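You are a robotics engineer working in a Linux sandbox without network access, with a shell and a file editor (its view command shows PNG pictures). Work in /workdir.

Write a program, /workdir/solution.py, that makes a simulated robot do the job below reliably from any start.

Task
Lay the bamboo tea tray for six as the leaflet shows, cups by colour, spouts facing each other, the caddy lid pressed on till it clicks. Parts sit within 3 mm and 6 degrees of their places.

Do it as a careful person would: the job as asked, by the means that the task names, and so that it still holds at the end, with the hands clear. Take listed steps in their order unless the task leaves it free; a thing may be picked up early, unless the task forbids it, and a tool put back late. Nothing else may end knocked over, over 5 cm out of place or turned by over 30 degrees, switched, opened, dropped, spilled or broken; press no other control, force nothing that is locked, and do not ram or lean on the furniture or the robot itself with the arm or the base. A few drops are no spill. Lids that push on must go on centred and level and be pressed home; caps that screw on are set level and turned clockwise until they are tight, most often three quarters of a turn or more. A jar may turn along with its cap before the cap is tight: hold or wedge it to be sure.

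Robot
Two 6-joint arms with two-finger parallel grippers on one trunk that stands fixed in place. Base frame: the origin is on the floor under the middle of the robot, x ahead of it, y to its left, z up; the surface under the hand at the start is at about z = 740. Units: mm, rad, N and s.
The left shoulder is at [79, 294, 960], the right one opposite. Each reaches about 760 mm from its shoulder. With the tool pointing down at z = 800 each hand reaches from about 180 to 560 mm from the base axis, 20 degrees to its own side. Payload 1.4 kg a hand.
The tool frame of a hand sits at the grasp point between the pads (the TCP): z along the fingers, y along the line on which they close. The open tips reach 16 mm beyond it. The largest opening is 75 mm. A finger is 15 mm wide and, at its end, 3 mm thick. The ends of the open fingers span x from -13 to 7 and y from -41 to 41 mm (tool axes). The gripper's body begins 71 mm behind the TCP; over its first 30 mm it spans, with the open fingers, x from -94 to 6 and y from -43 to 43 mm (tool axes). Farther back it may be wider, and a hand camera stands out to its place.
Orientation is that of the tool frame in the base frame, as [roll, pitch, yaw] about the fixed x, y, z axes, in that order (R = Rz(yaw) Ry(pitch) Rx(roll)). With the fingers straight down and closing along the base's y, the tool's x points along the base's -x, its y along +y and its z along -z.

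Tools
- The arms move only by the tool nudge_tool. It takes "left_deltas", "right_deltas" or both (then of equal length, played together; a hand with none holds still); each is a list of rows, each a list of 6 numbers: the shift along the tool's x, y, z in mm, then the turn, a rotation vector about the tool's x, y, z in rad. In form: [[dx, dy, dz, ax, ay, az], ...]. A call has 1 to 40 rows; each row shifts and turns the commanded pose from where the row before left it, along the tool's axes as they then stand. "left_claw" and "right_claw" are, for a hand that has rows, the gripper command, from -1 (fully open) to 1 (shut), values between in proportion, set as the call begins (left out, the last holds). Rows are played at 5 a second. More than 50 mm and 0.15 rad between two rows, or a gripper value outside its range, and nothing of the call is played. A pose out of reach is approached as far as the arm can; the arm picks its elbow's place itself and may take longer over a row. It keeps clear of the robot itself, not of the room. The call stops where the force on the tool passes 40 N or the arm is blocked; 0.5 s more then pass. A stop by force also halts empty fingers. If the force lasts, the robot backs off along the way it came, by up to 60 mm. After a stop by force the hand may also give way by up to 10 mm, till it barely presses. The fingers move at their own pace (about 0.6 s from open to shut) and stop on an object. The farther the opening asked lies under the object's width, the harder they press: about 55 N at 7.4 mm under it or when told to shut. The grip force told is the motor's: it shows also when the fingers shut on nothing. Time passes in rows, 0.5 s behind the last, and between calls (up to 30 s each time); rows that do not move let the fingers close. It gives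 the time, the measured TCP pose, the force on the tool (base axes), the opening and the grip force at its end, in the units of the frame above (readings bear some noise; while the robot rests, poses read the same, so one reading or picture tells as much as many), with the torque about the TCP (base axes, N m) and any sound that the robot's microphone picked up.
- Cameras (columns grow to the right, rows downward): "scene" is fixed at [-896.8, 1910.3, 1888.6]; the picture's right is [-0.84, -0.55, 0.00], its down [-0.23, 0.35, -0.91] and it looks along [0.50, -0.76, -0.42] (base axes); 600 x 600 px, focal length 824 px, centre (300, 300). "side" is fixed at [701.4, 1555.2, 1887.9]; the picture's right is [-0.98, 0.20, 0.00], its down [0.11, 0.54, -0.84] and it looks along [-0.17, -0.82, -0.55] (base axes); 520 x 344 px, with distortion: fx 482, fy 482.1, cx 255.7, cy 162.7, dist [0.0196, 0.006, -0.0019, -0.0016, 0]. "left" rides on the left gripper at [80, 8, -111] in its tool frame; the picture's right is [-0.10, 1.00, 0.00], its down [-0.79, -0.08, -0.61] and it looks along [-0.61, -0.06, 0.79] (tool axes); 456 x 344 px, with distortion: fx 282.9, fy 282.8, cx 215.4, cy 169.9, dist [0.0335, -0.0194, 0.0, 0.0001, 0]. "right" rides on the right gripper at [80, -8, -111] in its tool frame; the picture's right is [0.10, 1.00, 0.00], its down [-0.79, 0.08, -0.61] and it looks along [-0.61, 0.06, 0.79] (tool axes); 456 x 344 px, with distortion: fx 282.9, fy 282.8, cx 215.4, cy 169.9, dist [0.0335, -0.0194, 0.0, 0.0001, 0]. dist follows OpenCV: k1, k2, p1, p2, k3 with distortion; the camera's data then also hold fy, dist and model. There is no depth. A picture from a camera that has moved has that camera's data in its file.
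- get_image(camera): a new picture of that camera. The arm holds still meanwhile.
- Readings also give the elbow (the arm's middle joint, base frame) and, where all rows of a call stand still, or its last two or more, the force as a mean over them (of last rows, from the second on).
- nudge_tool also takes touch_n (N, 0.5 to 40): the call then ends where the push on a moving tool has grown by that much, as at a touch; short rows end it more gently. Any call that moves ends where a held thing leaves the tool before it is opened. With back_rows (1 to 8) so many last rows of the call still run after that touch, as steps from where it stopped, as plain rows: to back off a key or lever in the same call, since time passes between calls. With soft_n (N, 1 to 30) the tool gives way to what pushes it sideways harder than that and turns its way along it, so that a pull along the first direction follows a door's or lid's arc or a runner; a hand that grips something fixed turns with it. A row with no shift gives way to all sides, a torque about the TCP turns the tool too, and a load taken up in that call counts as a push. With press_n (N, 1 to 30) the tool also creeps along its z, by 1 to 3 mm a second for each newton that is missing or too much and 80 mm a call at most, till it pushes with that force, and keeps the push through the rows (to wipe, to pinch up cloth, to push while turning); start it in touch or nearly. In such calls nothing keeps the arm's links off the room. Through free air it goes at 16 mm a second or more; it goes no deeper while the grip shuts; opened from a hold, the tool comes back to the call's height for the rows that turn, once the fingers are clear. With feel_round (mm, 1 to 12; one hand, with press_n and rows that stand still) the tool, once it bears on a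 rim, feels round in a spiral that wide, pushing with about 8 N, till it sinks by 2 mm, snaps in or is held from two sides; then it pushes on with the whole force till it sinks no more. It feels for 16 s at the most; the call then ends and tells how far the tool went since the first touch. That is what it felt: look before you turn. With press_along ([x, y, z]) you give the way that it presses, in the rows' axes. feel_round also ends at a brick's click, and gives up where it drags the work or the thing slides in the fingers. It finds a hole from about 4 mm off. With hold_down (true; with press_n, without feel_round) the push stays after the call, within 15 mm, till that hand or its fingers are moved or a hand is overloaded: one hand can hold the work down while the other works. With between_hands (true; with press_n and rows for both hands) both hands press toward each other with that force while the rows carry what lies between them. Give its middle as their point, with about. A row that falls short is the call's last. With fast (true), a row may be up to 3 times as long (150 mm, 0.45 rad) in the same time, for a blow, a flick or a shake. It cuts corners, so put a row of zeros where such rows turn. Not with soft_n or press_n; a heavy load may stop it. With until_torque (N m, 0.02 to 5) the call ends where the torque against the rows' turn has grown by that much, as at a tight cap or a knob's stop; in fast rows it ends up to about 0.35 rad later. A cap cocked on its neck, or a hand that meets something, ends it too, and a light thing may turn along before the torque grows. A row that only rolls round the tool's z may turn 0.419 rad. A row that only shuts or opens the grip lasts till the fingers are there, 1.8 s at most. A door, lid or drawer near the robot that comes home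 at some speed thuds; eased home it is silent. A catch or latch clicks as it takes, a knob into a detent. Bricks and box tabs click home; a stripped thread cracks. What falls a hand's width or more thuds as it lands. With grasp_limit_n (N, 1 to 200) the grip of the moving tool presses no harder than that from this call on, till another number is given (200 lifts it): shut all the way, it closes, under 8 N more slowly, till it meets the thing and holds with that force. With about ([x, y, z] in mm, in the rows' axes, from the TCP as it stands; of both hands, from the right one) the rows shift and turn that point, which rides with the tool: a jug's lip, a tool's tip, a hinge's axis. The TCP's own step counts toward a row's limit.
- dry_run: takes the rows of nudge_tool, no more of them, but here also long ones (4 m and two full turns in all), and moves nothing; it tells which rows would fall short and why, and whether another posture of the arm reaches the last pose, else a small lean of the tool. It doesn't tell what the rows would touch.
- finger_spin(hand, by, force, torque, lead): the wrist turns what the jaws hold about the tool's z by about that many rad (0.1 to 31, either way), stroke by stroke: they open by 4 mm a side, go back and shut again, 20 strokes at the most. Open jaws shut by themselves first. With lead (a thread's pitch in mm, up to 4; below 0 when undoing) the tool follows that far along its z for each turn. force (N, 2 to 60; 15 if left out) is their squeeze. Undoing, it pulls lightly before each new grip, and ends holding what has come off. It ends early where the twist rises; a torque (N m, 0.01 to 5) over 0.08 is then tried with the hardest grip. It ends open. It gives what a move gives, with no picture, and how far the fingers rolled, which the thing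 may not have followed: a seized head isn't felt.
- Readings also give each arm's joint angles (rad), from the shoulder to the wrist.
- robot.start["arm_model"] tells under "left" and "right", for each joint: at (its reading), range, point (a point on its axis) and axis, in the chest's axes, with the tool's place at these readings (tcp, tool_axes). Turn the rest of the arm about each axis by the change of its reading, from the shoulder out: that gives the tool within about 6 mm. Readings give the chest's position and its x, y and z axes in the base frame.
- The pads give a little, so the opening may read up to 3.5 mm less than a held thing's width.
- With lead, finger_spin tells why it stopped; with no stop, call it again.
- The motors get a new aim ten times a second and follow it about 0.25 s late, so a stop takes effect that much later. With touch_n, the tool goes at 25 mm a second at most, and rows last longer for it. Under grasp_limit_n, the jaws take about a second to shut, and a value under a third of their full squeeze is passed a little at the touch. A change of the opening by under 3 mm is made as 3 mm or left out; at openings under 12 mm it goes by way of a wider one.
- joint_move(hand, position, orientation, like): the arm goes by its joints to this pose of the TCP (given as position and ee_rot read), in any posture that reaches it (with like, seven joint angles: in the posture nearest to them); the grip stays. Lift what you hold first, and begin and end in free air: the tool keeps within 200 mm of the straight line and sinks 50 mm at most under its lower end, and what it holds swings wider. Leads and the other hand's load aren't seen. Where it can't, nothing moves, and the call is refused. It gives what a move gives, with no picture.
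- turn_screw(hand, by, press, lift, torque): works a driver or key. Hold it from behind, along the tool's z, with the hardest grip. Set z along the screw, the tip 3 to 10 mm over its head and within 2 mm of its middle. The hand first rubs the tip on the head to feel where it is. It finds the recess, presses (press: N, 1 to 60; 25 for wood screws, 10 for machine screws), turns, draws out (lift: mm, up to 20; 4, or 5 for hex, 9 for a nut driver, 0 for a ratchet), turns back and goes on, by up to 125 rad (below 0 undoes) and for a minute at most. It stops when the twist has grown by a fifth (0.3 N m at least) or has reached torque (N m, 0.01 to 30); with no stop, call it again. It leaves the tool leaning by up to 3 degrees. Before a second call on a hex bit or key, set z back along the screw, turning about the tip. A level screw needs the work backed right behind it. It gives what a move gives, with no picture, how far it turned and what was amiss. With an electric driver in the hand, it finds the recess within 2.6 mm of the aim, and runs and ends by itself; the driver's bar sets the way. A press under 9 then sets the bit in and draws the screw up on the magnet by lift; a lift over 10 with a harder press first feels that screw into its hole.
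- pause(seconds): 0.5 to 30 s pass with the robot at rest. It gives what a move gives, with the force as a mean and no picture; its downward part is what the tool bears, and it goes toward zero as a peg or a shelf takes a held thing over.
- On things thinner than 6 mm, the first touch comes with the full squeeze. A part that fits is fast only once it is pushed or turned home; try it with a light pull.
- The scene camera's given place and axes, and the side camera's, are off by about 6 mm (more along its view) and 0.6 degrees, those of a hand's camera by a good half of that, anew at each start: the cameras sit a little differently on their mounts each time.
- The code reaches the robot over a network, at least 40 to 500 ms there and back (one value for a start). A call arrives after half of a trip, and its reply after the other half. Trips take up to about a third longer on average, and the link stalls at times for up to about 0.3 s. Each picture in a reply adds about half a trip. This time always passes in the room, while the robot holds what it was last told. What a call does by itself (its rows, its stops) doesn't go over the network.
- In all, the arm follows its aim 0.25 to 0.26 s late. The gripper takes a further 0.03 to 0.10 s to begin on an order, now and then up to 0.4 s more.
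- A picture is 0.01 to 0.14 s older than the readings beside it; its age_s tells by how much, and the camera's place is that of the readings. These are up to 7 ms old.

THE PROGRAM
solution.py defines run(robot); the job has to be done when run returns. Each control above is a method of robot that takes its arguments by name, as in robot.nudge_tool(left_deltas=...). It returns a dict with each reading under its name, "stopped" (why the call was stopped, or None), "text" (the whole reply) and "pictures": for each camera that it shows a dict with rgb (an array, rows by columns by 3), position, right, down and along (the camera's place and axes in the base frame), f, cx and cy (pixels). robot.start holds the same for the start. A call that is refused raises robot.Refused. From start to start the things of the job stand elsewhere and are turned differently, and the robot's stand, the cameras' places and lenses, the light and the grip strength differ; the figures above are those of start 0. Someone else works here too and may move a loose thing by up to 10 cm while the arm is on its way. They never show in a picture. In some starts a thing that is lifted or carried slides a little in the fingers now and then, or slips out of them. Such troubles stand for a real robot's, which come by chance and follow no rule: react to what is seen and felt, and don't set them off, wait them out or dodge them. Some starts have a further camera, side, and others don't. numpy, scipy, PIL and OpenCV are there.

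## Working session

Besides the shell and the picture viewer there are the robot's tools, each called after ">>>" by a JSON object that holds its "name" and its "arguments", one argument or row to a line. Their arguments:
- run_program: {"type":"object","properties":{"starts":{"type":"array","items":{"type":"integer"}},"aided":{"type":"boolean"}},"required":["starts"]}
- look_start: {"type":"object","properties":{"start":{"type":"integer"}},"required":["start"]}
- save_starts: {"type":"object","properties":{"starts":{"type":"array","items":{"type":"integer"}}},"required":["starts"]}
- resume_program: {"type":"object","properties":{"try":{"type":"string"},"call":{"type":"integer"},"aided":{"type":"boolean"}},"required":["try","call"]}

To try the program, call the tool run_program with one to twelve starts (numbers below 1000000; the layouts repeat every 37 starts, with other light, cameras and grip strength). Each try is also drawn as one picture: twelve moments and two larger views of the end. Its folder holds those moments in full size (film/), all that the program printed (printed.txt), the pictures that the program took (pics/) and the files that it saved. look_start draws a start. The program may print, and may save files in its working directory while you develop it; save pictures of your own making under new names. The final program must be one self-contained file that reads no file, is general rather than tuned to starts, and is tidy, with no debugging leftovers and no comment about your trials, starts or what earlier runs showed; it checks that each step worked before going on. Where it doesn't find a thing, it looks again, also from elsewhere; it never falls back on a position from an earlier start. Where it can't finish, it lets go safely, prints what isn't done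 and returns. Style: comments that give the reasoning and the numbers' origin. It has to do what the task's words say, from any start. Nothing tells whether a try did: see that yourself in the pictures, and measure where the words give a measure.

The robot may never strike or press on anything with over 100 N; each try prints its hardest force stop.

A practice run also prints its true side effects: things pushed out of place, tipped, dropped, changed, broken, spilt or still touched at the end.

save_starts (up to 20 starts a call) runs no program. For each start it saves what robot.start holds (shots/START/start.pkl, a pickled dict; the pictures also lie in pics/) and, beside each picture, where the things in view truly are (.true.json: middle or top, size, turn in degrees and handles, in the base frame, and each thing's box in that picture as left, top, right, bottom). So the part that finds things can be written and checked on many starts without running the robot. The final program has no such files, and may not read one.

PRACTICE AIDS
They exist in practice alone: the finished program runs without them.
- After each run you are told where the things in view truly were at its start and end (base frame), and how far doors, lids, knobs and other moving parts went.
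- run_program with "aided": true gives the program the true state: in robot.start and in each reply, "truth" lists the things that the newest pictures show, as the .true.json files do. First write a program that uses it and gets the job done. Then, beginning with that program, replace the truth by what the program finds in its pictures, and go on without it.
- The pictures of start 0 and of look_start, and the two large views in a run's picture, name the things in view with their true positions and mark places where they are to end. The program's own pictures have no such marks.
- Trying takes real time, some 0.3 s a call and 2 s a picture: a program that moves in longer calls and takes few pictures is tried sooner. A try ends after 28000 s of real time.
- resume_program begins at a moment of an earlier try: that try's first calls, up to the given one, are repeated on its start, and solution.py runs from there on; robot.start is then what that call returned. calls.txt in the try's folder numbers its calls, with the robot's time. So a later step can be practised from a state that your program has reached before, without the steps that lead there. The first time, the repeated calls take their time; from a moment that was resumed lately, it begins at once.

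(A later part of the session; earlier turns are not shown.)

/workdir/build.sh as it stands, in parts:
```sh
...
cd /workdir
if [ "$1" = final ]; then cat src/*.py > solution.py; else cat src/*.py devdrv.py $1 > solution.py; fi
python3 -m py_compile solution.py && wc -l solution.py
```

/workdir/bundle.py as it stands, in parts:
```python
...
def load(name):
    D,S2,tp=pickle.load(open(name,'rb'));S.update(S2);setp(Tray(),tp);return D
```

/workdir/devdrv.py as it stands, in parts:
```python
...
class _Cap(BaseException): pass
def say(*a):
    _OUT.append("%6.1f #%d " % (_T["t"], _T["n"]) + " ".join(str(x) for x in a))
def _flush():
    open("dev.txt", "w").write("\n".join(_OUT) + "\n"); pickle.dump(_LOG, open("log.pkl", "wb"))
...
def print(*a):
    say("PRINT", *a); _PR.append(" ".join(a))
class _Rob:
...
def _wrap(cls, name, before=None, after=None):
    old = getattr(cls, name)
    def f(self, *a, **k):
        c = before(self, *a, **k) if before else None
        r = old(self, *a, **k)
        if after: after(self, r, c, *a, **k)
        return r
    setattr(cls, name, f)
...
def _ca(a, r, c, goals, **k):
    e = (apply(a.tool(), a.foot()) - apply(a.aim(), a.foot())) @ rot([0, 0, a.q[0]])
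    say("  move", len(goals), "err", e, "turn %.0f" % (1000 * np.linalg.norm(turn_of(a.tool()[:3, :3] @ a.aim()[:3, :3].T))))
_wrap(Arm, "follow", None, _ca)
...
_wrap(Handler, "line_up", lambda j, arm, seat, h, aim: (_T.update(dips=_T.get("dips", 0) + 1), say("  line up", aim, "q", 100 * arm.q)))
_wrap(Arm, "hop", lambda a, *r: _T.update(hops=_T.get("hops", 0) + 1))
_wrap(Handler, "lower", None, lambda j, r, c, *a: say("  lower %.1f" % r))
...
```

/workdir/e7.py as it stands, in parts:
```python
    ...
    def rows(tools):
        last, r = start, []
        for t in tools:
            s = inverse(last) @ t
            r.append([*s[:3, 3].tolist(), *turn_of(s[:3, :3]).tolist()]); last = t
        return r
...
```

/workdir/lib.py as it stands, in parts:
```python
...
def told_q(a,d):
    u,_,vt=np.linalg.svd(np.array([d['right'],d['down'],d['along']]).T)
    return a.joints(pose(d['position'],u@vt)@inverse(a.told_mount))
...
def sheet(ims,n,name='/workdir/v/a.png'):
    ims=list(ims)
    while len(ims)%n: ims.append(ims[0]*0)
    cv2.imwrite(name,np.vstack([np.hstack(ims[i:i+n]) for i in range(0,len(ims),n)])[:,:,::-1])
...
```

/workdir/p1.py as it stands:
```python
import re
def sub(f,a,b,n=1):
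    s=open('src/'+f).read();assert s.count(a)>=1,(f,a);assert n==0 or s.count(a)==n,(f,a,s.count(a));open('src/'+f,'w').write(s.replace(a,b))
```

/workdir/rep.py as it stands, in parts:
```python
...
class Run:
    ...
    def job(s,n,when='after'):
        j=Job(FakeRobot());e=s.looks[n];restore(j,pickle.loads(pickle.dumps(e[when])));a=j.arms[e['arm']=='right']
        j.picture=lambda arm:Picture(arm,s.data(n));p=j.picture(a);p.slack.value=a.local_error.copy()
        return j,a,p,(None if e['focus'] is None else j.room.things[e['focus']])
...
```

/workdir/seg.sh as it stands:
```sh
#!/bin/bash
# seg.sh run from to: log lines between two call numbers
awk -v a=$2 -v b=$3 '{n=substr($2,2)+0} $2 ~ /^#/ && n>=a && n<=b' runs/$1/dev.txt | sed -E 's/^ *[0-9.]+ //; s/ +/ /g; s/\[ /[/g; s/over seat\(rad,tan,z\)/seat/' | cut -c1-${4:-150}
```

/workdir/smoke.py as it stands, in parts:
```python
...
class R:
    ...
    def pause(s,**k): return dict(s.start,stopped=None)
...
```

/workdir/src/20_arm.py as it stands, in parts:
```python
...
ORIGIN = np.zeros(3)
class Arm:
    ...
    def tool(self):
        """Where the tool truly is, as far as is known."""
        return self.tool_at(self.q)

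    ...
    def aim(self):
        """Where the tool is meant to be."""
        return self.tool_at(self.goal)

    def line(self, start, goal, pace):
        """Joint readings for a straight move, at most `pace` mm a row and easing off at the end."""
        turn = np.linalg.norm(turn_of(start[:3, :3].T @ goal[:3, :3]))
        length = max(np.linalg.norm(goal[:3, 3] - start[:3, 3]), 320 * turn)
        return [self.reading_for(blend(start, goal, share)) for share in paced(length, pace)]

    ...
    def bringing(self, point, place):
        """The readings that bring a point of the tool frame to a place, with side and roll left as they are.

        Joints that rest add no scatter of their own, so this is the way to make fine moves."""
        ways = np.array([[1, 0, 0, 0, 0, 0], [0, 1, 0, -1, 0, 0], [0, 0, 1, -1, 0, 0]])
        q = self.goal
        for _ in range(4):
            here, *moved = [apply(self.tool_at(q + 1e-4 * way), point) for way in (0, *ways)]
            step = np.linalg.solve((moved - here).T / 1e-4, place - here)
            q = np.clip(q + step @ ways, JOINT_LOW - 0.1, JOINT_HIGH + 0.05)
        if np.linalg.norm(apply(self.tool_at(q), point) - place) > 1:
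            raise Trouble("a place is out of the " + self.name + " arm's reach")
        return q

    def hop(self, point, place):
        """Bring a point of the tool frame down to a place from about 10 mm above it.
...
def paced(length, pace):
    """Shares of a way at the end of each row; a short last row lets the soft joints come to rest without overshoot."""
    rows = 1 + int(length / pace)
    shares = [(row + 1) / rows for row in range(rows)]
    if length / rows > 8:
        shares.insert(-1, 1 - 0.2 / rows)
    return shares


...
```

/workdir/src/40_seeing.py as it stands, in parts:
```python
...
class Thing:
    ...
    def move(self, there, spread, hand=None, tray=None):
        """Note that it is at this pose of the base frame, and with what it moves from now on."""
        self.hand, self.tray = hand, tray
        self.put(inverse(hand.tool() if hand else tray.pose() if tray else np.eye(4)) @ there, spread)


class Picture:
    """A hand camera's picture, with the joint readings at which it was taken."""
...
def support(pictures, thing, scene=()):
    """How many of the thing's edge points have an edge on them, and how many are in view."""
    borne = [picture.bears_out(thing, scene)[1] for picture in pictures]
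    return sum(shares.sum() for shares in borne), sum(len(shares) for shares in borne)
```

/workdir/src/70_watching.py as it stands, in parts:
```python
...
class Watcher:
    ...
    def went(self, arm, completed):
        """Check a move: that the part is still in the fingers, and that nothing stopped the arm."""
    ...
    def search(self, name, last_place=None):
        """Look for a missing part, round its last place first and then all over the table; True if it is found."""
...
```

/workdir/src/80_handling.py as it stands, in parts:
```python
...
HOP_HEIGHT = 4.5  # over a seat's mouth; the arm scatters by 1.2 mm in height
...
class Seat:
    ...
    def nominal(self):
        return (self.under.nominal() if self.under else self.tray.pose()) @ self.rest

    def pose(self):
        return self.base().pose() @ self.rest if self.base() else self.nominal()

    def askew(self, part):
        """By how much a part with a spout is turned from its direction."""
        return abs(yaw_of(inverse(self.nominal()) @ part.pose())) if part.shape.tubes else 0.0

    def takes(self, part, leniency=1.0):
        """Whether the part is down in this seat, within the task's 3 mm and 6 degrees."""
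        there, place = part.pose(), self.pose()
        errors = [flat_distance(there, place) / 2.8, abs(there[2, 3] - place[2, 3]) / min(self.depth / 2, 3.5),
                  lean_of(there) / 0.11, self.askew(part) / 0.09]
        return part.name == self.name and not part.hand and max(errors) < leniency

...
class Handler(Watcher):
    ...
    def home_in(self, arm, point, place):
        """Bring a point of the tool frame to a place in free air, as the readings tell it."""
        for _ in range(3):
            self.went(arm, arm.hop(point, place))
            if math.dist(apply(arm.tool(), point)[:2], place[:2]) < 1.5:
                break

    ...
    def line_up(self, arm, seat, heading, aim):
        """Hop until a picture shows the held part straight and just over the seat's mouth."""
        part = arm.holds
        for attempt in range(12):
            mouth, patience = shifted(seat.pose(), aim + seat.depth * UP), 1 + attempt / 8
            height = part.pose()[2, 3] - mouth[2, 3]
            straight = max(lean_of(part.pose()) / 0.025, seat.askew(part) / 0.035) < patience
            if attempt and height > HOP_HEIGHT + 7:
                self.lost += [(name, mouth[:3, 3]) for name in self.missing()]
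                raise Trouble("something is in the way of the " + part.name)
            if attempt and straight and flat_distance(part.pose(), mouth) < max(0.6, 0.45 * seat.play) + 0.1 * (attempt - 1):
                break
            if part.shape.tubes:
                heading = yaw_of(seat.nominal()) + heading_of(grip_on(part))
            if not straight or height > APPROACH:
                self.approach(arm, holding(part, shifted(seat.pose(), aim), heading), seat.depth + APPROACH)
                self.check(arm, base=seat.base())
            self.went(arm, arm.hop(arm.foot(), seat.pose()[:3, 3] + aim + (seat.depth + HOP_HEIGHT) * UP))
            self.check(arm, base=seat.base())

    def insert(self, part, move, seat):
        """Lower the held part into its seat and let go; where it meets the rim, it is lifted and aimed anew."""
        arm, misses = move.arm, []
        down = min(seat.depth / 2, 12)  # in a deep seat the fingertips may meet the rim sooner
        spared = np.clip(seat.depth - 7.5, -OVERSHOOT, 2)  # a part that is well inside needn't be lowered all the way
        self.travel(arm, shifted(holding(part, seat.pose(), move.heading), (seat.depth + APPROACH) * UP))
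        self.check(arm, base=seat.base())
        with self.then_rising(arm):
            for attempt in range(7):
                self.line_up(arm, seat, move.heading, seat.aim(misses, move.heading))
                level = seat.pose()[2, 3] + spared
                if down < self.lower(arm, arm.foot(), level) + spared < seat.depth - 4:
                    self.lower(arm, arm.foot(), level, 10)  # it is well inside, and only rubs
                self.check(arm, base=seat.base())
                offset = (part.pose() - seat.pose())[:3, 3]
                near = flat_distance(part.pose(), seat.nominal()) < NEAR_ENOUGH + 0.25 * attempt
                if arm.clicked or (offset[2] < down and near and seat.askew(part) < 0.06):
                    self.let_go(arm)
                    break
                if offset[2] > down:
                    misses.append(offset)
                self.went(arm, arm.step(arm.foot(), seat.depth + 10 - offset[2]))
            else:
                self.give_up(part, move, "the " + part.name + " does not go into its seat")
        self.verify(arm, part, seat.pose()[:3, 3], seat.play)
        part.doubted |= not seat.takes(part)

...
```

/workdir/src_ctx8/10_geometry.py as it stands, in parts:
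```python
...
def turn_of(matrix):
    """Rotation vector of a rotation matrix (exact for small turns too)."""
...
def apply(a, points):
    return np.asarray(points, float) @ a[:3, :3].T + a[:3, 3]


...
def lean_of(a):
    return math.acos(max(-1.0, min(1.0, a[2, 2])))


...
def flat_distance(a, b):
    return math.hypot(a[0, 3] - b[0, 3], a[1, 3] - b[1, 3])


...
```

```bash
cd /workdir; rm -f v/a.png; cat > g1.py <<'E'
from rep import *
r=Run('020_start11')
j,a,p,f=r.job(55,'before');S=j.room.things
np.set_printoptions(precision=3)
ims=[]
for d in pickle.load(open('runs/022_start11/L.pkl','rb')):
    a.q=told_q(a,d);p=Picture(a,d)
    best=[]
    for g in [np.zeros(9),np.r_[-0.002, -0.013, -0.036, -0.023,  0.001,  0.004,  3.056, -2.821,  1.858],.5*np.r_[-0.002, -0.013, -0.036, -0.023,  0.001,  0.004,  3.056, -2.821,  1.858]]:
        p.slack.value=g.copy();p.slack.spread=np.array([.02,.02,.02,.08,.08,.08,3,3,3.])
        th=[t for t in S if not t.hand]
        fit([p],th,[p.slack],(30,24,20)+COARSE,S)
        best.append((support([p],S[0],S),p.slack.value.copy()))
    best.sort(key=lambda b:-b[0][0])
    p.slack.value=best[0][1]
    print(np.array(best[0][0]).round(),d['age_s'],p.tool()[:3,3]-a.tool()[:3,3],np.degrees(turn_of(p.tool()[:3,:3]@a.tool()[:3,:3].T)))
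E
python3 g1.py
```

```text
[237. 293.] 0.034 [ 16.737 -12.998  19.974] [-2.322 -3.187 -0.132]
[237. 280.] 0.044 [-1.08  -0.284 -1.8  ] [ 0.126  0.06  -0.084]
[236. 279.] 0.033 [-1.113 -0.255 -1.713] [ 0.126  0.046 -0.085]
[224. 265.] 0.023 [-0.196  0.736 -1.818] [0.118 0.001 0.023]
[226. 268.] 0.032 [-1.449 -1.993 -0.524] [ 0.036 -0.116 -0.173]
[207. 246.] 0.04 [ 0.026  0.381 -1.893] [ 0.079 -0.02   0.039]
[213. 252.] 0.047 [-1.82  -1.718 -0.503] [ 0.072 -0.083 -0.17 ]
```

```bash
cd /workdir; cat > solution.py <<'E'
import pickle
def run(robot):
    L=[]
    for i in range(12):
        r=robot.get_image(camera="left");L.append(r["pictures"]["left"])
    r=robot.pause(seconds=0.5);print(r["time_s"],r["left_position"])
    pickle.dump(L,open("L.pkl","wb"))
E
sed -i 's/022_start11/023_start11/' g1.py; sed -i "s/d\['age_s'\],/d['age_s'],np.array(d['position']),/" g1.py
```

```text
(no output)
```

>>> {"name": "resume_program", "arguments": {
  "try": "020_start11",
  "call": 54
}}

```text
start 11: the program ran to its end; ended at 117 s after 13 calls; force stops 0; side effects: tea pot is still touched; picture: runs/023_start11/film.png
truly, at the start (base frame, mm): bamboo tea tray middle [468.0, -11.0, 759.0], turned -90.0 degrees; cup stand middle [297.0, 206.0, 748.0], turned 164.0 degrees; green tea cup middle [407.0, -297.0, 758.0], turned 91.0 degrees; cup stand middle [311.0, -214.0, 748.0], turned -90.0 degrees; white tea cup middle [359.0, 392.0, 758.0], turned -55.0 degrees; cup stand middle [394.0, 197.0, 748.0], turned -159.0 degrees; blue tea cup middle [509.0, -398.0, 758.0], turned 153.0 degrees; cup stand middle [408.0, -210.0, 748.0], turned 2.0 degrees; blue tea cup middle [480.0, 343.0, 758.0], turned -93.0 degrees; cup stand middle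 [484.0, 239.0, 748.0], turned -94.0 degrees; green tea cup middle [328.0, -288.0, 758.0], turned -91.0 degrees; cup stand middle [498.0, -213.0, 748.0], turned -99.0 degrees; white tea cup middle [276.0, 320.0, 758.0], turned 16.0 degrees; clay teapot middle [690.0, 344.0, 771.0], turned 173.0 degrees; tea infuser middle [368.0, 296.0, 762.0], turned -97.0 degrees; teapot lid middle [592.0, 212.0, 755.0], turned 35.0 degrees
truly, at the end (base frame, mm): bamboo tea tray middle [468.0, -11.0, 759.0], turned -90.0 degrees; cup stand middle [297.0, 206.0, 748.0], turned 164.0 degrees; green tea cup middle [407.0, -297.0, 758.0], turned 91.0 degrees; cup stand middle [311.0, -214.0, 748.0], turned -90.0 degrees; white tea cup middle [359.0, 392.0, 758.0], turned -55.0 degrees; cup stand middle [394.0, 197.0, 748.0], turned -159.0 degrees; blue tea cup middle [509.0, -398.0, 758.0], turned 153.0 degrees; cup stand middle [408.0, -210.0, 748.0], turned 2.0 degrees; blue tea cup middle [480.0, 343.0, 758.0], turned -93.0 degrees; cup stand middle [484.0, 239.0, 748.0], turned -94.0 degrees; green tea cup middle [328.0, -288.0, 758.0], turned -91.0 degrees; cup stand middle [498.0, -213.0, 748.0], turned -99.0 degrees; white tea cup middle [276.0, 320.0, 758.0], turned 16.0 degrees; clay teapot middle [492.0, 37.0, 814.0], turned -158.0 degrees; tea infuser middle [368.0, 296.0, 762.0], turned -97.0 degrees; teapot lid middle [592.0, 212.0, 755.0], turned 35.0 degrees
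116.8 [481.3, 24.1, 836.5]
```

```bash
cd /workdir; python3 g1.py; cat runs/023_start11/calls.txt | tail -14
```

```text
[237. 293.] 0.034 [356.6   2.1 887.7] [ 16.737 -12.998  19.974] [-2.322 -3.187 -0.132]
[225. 275.] 0.03 [356.5   2.2 887.6] [ 13.861 -10.952  16.243] [-1.899 -2.621 -0.086]
[216. 262.] 0.03 [356.4   2.2 887.6] [11.459 -9.07  13.046] [-1.553 -2.131 -0.08 ]
[214. 259.] 0.02 [356.4   2.3 887.5] [ 8.728 -7.212  9.957] [-1.234 -1.763 -0.097]
[215. 259.] 0.029 [356.4   2.3 887.5] [ 6.014 -5.327  6.883] [-0.901 -1.334 -0.13 ]
[216. 262.] 0.029 [356.4   2.3 887.6] [ 3.613 -3.542  3.802] [-0.543 -0.854 -0.099]
[234. 279.] 0.029 [356.4   2.3 887.6] [ 1.136 -1.716  0.885] [-0.199 -0.426 -0.102]
[237. 280.] 0.018 [355.8   2.9 886.9] [-0.776 -0.409 -1.271] [ 0.043 -0.055 -0.102]
[236. 281.] 0.041 [354.8   3.5 886.1] [-0.91  -0.199 -1.707] [ 0.084 -0.002 -0.112]
[236. 280.] 0.018 [354.7   3.6 886.1] [-1.161 -0.121 -2.024] [ 0.128  0.07  -0.102]
[236. 280.] 0.027 [354.7   3.6 886.1] [-1.14  -0.106 -2.04 ] [ 0.131  0.068 -0.094]
[235. 280.] 0.037 [354.7   3.6 886.1] [-1.153 -0.104 -2.044] [ 0.135  0.062 -0.095]
54 114.5 s nudge_tool
55 114.6 s get_image
56 114.7 s get_image
57 114.8 s get_image
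58 114.9 s get_image
59 115.0 s get_image
60 115.1 s get_image
61 115.2 s get_image
62 115.3 s get_image
63 115.4 s get_image
64 115.5 s get_image
65 115.6 s get_image
66 115.7 s get_image
67 116.8 s pause
```

```bash
cd /workdir; cp runs/020_start11/solution.py solution.py; cat >> solution.py <<'E'

_ROWS=[]
class _Rob2(_Rob):
    def __getattr__(s,k):
        g=_Rob.__getattr__(s,k)
        def f(**kw):
            if _T["n"]>=54: raise _Cap()
            r=g(**kw);_ROWS.append((_T["n"],k,kw,{x:r[x] for x in r if x!="pictures"}));pickle.dump(_ROWS,open("rows.pkl","wb"));return r
        return f
def run(robot):
    try: Job(_Rob2(robot)).do()
    except _Cap: pass
    _flush()
E
```

```text
(no output)
```

>>> {"name": "run_program", "arguments": {
  "starts": [11]
}}

```text
start 11: the program ran to its end; ended at 107 s after 54 calls; force stops 0; side effects: tea pot is still touched; picture: runs/024_start11/film.png
truly, at the start (base frame, mm): bamboo tea tray middle [468.0, -11.0, 759.0], turned -90.0 degrees; cup stand middle [297.0, 206.0, 748.0], turned 164.0 degrees; green tea cup middle [407.0, -297.0, 758.0], turned 91.0 degrees; cup stand middle [311.0, -214.0, 748.0], turned -90.0 degrees; white tea cup middle [359.0, 392.0, 758.0], turned -55.0 degrees; cup stand middle [394.0, 197.0, 748.0], turned -159.0 degrees; blue tea cup middle [509.0, -398.0, 758.0], turned 153.0 degrees; cup stand middle [408.0, -210.0, 748.0], turned 2.0 degrees; blue tea cup middle [480.0, 343.0, 758.0], turned -93.0 degrees; cup stand middle [484.0, 239.0, 748.0], turned -94.0 degrees; green tea cup middle [328.0, -288.0, 758.0], turned -91.0 degrees; cup stand middle [498.0, -213.0, 748.0], turned -99.0 degrees; white tea cup middle [276.0, 320.0, 758.0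], turned 16.0 degrees; clay teapot middle [690.0, 344.0, 771.0], turned 173.0 degrees; tea infuser middle [368.0, 296.0, 762.0], turned -97.0 degrees; teapot lid middle [592.0, 212.0, 755.0], turned 35.0 degrees
truly, at the end (base frame, mm): bamboo tea tray middle [468.0, -11.0, 759.0], turned -90.0 degrees; cup stand middle [297.0, 206.0, 748.0], turned 164.0 degrees; green tea cup middle [407.0, -297.0, 758.0], turned 91.0 degrees; cup stand middle [311.0, -214.0, 748.0], turned -90.0 degrees; white tea cup middle [359.0, 392.0, 758.0], turned -55.0 degrees; cup stand middle [394.0, 197.0, 748.0], turned -159.0 degrees; blue tea cup middle [509.0, -398.0, 758.0], turned 153.0 degrees; cup stand middle [408.0, -210.0, 748.0], turned 2.0 degrees; blue tea cup middle [480.0, 343.0, 758.0], turned -93.0 degrees; cup stand middle [484.0, 239.0, 748.0], turned -94.0 degrees; green tea cup middle [328.0, -288.0, 758.0], turned -91.0 degrees; cup stand middle [498.0, -213.0, 748.0], turned -99.0 degrees; white tea cup middle [276.0, 320.0, 758.0], turned 16.0 degrees; clay teapot middle [550.0, 73.0, 840.0], turned 67.0 degrees; tea infuser middle [368.0, 296.0, 762.0], turned -97.0 degrees; teapot lid middle [592.0, 212.0, 755.0], turned 35.0 degrees
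```

```bash
cd /workdir; ./seg.sh 024_start11 41 70; python3 - <<'E'
import pickle,numpy as np
np.set_printoptions(precision=3,suppress=True,linewidth=200)
R=pickle.load(open('runs/024_start11/rows.pkl','rb'))
for n,k,kw,r in R[41:]:
    if k=='nudge_tool': print(n,len(kw['left_deltas']),r['time_s'],r['left_position'],np.array(r['left_joint angles']),r['left_wrist_force'])
E
```

```text
#41 move 3 err [-0.7 -0.2 1.1] turn 4
#41 SURVEY True ({}, array([467.5, -11. ]), -90)
#41 PLAN teapot [686.6 344.1 739.8] left cost 3.0 tilt 0.70 
#42 move 16 err [-0.4 -1.1 -1.2] turn 9
#43 look tool[0.6 -0.8 1.3] focus[0. 0.4 -0.1] sup 122/148 tray 0/0 
#44 move 8 err [-4.6 -1.3 -11.1] turn 20
#45 move 9 err [1.7 -0.3 7.6] turn 5
#46 move 9 err [-0.3 1.6 -0.3] turn 11
#47 move 4 err [1.3 -1.7 1.9] turn 9
#48 move 3 err [0.1 -2. 0.6] turn 10
#49 move 3 err [1.4 -1.8 2.7] turn 6
#50 move 2 err [1.4 -1.9 3. ] turn 6
#51 move 1 err [0.2 -1.8 1.2] turn 9
#51 lower -1.9
#52 grip 0 -> 59.0 force [-1.9 -0.5 0.2]
#53 move 7 err [-3.2 -2. -4.2] turn 28
#54 move 19 err [-0.4 2.6 -4.5] turn 14
42 16 86.3 [683.2, 339.5, 841.2] [-0.01   1.087  0.     0.852  0.517  1.873  0.408] [-1.0, 0.2, 0.4]
44 8 88.8 [678.4, 340.5, 815.6] [-0.012  1.1    0.     0.927  0.442  1.874  0.408] [1.9, 0.9, 0.0]
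45 10 91.4 [684.7, 341.7, 834.8] [-0.014  1.098  0.     0.859  0.494  1.874  0.408] [0.2, -0.7, -0.3]
46 9 93.8 [682.7, 343.6, 826.7] [-0.016  1.1    0.     0.883  0.473  1.874  0.407] [-2.1, 0.6, 1.0]
47 4 95.2 [684.3, 340.2, 816.9] [-0.01   1.119  0.     0.887  0.447  1.874  0.408] [0.4, -0.1, 0.8]
48 3 96.3 [683.0, 339.8, 805.7] [-0.01   1.126  0.     0.918  0.412  1.876  0.408] [2.8, 0.1, -0.1]
49 3 97.5 [684.2, 340.1, 797.4] [-0.01   1.14   0.     0.927  0.384  1.874  0.408] [-0.2, 0.0, 0.1]
50 2 98.5 [684.1, 340.3, 793.5] [-0.01   1.147  0.     0.93   0.374  1.874  0.408] [-0.8, -0.3, 0.1]
51 1 99.3 [682.9, 340.0, 789.8] [-0.01   1.148  0.     0.939  0.367  1.874  0.408] [1.2, -0.5, 0.8]
52 1 100.7 [682.7, 340.1, 786.8] [-0.01   1.155  0.     0.935  0.365  1.876  0.408] [-1.9, -0.5, 0.2]
53 7 102.7 [680.9, 341.0, 829.6] [-0.012  1.107  0.     0.853  0.513  1.876  0.407] [-0.4, -0.2, -0.6]
54 19 107.3 [549.3, 75.9, 859.2] [ 0.307  0.801  0.     1.278  0.585  0.974 -0.883] [2.5, -0.4, -0.9]
```

```bash
cd /workdir; grep -c "" runs/*/dev.txt | wc -l; cat runs/*/dev.txt | grep -c " look "; grep -H "tray is not where\|TRAY" runs/*/dev.txt | cut -c1-140; python3 - <<'E'
import glob,re
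for f in sorted(glob.glob('/workdir/runs/01[6-9]*/dev.txt')+glob.glob('/workdir/runs/020*/dev.txt')):
    for l in open(f):
        m=re.search(r'look tool\[([^\]]*)\].*tray (\d+)/(\d+)',l)
        if m:
            v=[float(x) for x in m.group(1).split()]
            if (int(m.group(3))>60 and int(m.group(2))<.42*int(m.group(3))) or max(map(abs,v))>6: print(f[14:26],l.strip()[:150])
E
```

```text
24
4795
runs/015_start1/dev.txt:1331.3 #796 PRINT Trying again, as the tray is not where it was.
runs/015_start2/dev.txt:2301.3 #965 PRINT Trying again, as the tray is not where it was.
runs/015_start2/dev.txt:2902.3 #1251 PRINT Trying again, as the tray is not where it was.
runs/015_start4/dev.txt: 853.9 #490 PRINT Trying again, as the tray is not where it was.
runs/015_start7/dev.txt: 676.9 #376 PRINT Trying again, as the tray is not where it was.
runs/020_start11/dev.txt: 114.5 #55 PRINT Trying again, as the tray is not where it was.
019_start3/d 885.5 #530   look tool[-1.3 -0.4 -0.7] focus[ 2.6 -0.2 -0.1] sup 119/167 tray 29/71
020_start11/ 114.5 #55   look tool[-1.1  0.5 -0.1] held[-0.5  0.4  0.6][-0.9  0.8 -0.2] sup 115/171 tray 48/269 ['tray', 'teapot lid']
```

```bash
cd /workdir; cat > solution.py <<'E'
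import pickle
def run(robot):
    L=[];s=robot.start;print(s["time_s"],s["left_position"],s["left_joint angles"],s["left_wrist_force"])
    for i in range(4):
        L.append(robot.get_image(camera="left")["pictures"]["left"])
        L.append(robot.get_image(camera="left")["pictures"]["left"])
        r=robot.pause(seconds=0.5);print(r["time_s"],r["left_position"],r["left_wrist_force"])
    pickle.dump(L,open("L.pkl","wb"))
E
```

```text
(no output)
```

>>> {"name": "resume_program", "arguments": {
  "try": "020_start11",
  "call": 53
}}

```text
start 11: the program ran to its end; ended at 116 s after 12 calls; force stops 0; side effects: tea pot is still touched; picture: runs/025_start11/film.png
truly, at the start (base frame, mm): bamboo tea tray middle [468.0, -11.0, 759.0], turned -90.0 degrees; cup stand middle [297.0, 206.0, 748.0], turned 164.0 degrees; green tea cup middle [407.0, -297.0, 758.0], turned 91.0 degrees; cup stand middle [311.0, -214.0, 748.0], turned -90.0 degrees; white tea cup middle [359.0, 392.0, 758.0], turned -55.0 degrees; cup stand middle [394.0, 197.0, 748.0], turned -159.0 degrees; blue tea cup middle [509.0, -398.0, 758.0], turned 153.0 degrees; cup stand middle [408.0, -210.0, 748.0], turned 2.0 degrees; blue tea cup middle [480.0, 343.0, 758.0], turned -93.0 degrees; cup stand middle [484.0, 239.0, 748.0], turned -94.0 degrees; green tea cup middle [328.0, -288.0, 758.0], turned -91.0 degrees; cup stand middle [498.0, -213.0, 748.0], turned -99.0 degrees; white tea cup middle [276.0, 320.0, 758.0], turned 16.0 degrees; clay teapot middle [690.0, 344.0, 771.0], turned 173.0 degrees; tea infuser middle [368.0, 296.0, 762.0], turned -97.0 degrees; teapot lid middle [592.0, 212.0, 755.0], turned 35.0 degrees
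truly, at the end (base frame, mm): bamboo tea tray middle [468.0, -11.0, 759.0], turned -90.0 degrees; cup stand middle [297.0, 206.0, 748.0], turned 164.0 degrees; green tea cup middle [407.0, -297.0, 758.0], turned 91.0 degrees; cup stand middle [311.0, -214.0, 748.0], turned -90.0 degrees; white tea cup middle [359.0, 392.0, 758.0], turned -55.0 degrees; cup stand middle [394.0, 197.0, 748.0], turned -159.0 degrees; blue tea cup middle [509.0, -398.0, 758.0], turned 153.0 degrees; cup stand middle [408.0, -210.0, 748.0], turned 2.0 degrees; blue tea cup middle [480.0, 343.0, 758.0], turned -93.0 degrees; cup stand middle [484.0, 239.0, 748.0], turned -94.0 degrees; green tea cup middle [328.0, -288.0, 758.0], turned -91.0 degrees; cup stand middle [498.0, -213.0, 748.0], turned -99.0 degrees; white tea cup middle [276.0, 320.0, 758.0], turned 16.0 degrees; clay teapot middle [688.0, 343.0, 844.0], turned 172.0 degrees; tea infuser middle [368.0, 296.0, 762.0], turned -97.0 degrees; teapot lid middle [592.0, 212.0, 755.0], turned 35.0 degrees
111.0 [689.5, 348.0, 871.5] [-0.113, 1.22, 0.0, 0.45, 0.813, 1.346, -0.316] [-3.9, -0.6, -2.0]
112.3 [689.5, 348.1, 868.8] [-3.5, -0.6, -0.8]
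113.6 [689.6, 348.1, 868.8] [-4.2, 0.0, -2.0]
114.8 [689.7, 348.1, 868.9] [-3.5, 0.2, -1.3]
116.1 [689.7, 348.0, 869.0] [-4.3, -0.6, -1.0]
```

```bash
cd /workdir; rm -f v/a.png; python3 - <<'E'
from lib import *
L=pickle.load(open('runs/025_start11/L.pkl','rb'))
sheet([cv2.resize(d['rgb'][::-1,::-1],None,fx=.7,fy=.7,interpolation=cv2.INTER_AREA) for d in L],4)
E
```

```text
(no output)
```

View /workdir/v/a.png

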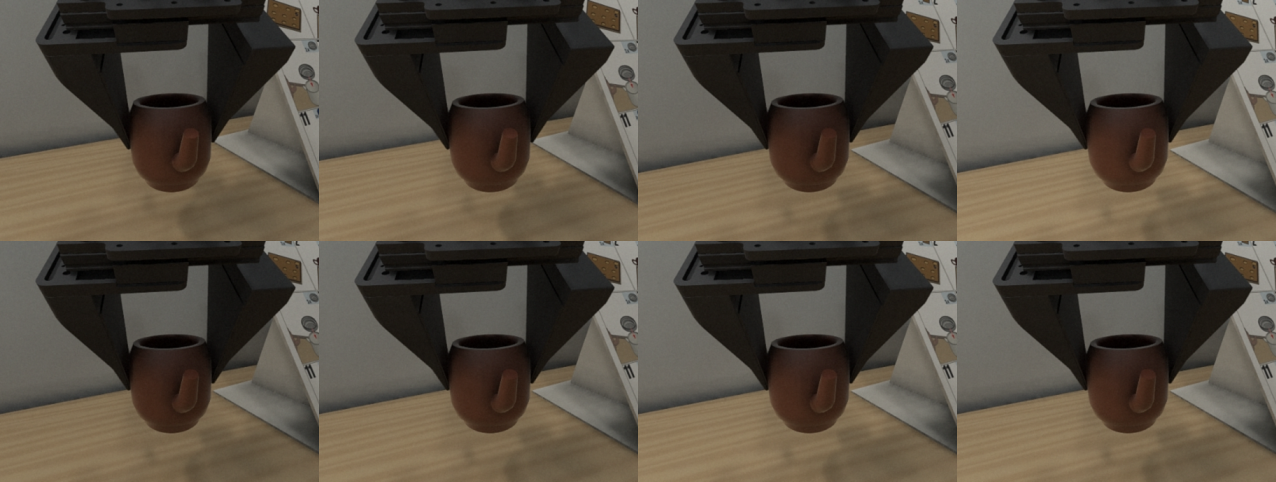

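```bash
cd /workdir; cp -r src src_ctx9; cat > p3.py <<'E'
from p1 import sub
sub('20_arm.py','''    """Shares of a way at the end of each row; a short last row lets the soft joints come to rest without overshoot."""
    rows = 1 + int(length / pace)
    shares = [(row + 1) / rows for row in range(rows)]
    if length / rows > 8:
        shares.insert(-1, 1 - 0.2 / rows)
    return shares
''','''    """Shares of a way at the end of each row.

    The soft arm swings with a period of 0.5 to 0.8 s. It hardly overshoots if speed is gained and lost over that time."""
    rows = 1 + int(length / pace)
    easing = [0.2, 0.3, 0.3, 0.2] if length / rows > 5 else [1]
    return list(np.cumsum(np.convolve(np.ones(rows) / rows, easing)))
''')
sub('20_arm.py','at most `pace` mm a row and easing off at the end.','at most `pace` mm a row.')
sub('80_handling.py','''        for _ in range(3):
            self.went(arm, arm.hop(point, place))
            if math.dist(apply(arm.tool(), point)[:2], place[:2]) < 1.5:
''','''        for _ in range(4):
            self.went(arm, arm.hop(point, place))
            if np.linalg.norm((apply(arm.tool(), point) - place) / [1.5, 1.5, 4]) < 1:
''')
sub('80_handling.py','''        errors = [flat_distance(there, place) / 2.8, abs(there[2, 3] - place[2, 3]) / min(self.depth / 2, 3.5),
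                  lean_of(there) / 0.11, self.askew(part) / 0.09]
''','''        errors = [flat_distance(there, place) / 2.8, flat_distance(there, self.nominal()) / 2.9, lean_of(there) / 0.11,
                  abs(there[2, 3] - place[2, 3]) / min(self.depth / 2, 3.5), self.askew(part) / 0.09]
''')
sub('80_handling.py','''        part = arm.holds
        for attempt in range(12):
''','''        part, held_up = arm.holds, 0
        for attempt in range(12):
''')
sub('80_handling.py','''            if attempt and height > HOP_HEIGHT + 7:
''','''            held_up = held_up + 1 if attempt and height > HOP_HEIGHT + 7 else 0
            if held_up == 2:
''')
sub('80_handling.py','''            if attempt and straight and flat_distance(part.pose(), mouth) < max(0.6, 0.45 * seat.play) + 0.1 * (attempt - 1):
                break
''','''            centred = flat_distance(part.pose(), mouth) < max(0.6, 0.45 * seat.play) + 0.1 * (attempt - 1)
            if attempt and straight and centred and not held_up:
                break
''')
sub('80_handling.py','''        arm, misses = move.arm, []
''','''        arm, misses, drifts = move.arm, [], [ORIGIN]  # a stretched arm drifts aside on the way down, alike each time
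''')
sub('80_handling.py','''            for attempt in range(7):
                self.line_up(arm, seat, move.heading, seat.aim(misses, move.heading))
                level = seat.pose()[2, 3] + spared
''','''            for attempt in range(8):
                self.line_up(arm, seat, move.heading, seat.aim(misses, move.heading) - np.mean(drifts, axis=0))
                level, lined_up = seat.pose()[2, 3] + spared, (part.pose() - seat.pose())[:3, 3]
''')
sub('80_handling.py','''NEAR_ENOUGH + 0.25 * attempt''','''NEAR_ENOUGH + 0.06 * attempt''')
sub('80_handling.py','''                if offset[2] > down:
                    misses.append(offset)
''','''                if down < offset[2] < seat.depth + 1.5:  # any higher, and it was only the joints' friction
                    misses.append(offset)
                drifts.append((offset - lined_up) * [1, 1, 0])
''')
s=open('devdrv.py').read()
s=s.replace('''say("  move", len(goals), "err", e, "turn''','''say("  move", len(goals), "sh %.2f" % a.q[1], _T.get("kind", ""), "err", e, "turn''')
s=s.replace('''_wrap(Arm, "hop", lambda a, *r: _T.update(hops=_T.get("hops", 0) + 1))''','''_wrap(Arm, "hop", lambda a, *r: _T.update(hops=_T.get("hops", 0) + 1, kind="hop"))
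_wrap(Arm, "step", lambda a, *r: _T.update(kind="step"))
_wrap(Arm, "steer", lambda a, *r, **k: _T.update(kind="steer"))''')
open('devdrv.py','w').write(s)
E
python3 p3.py; ./build.sh; cat smoke.py | head -40
```

```text
2496 solution.py
import pickle,numpy as np,runpy,os
os.chdir('/tmp')
class R:
    class Refused(Exception):pass
    start=pickle.load(open('/workdir/shots/0/start.pkl','rb'))
    def nudge_tool(s,**k): return dict(s.start,stopped=None)
    def pause(s,**k): return dict(s.start,stopped=None)
runpy.run_path('/workdir/solution.py')['run'](R());print('ok')
```

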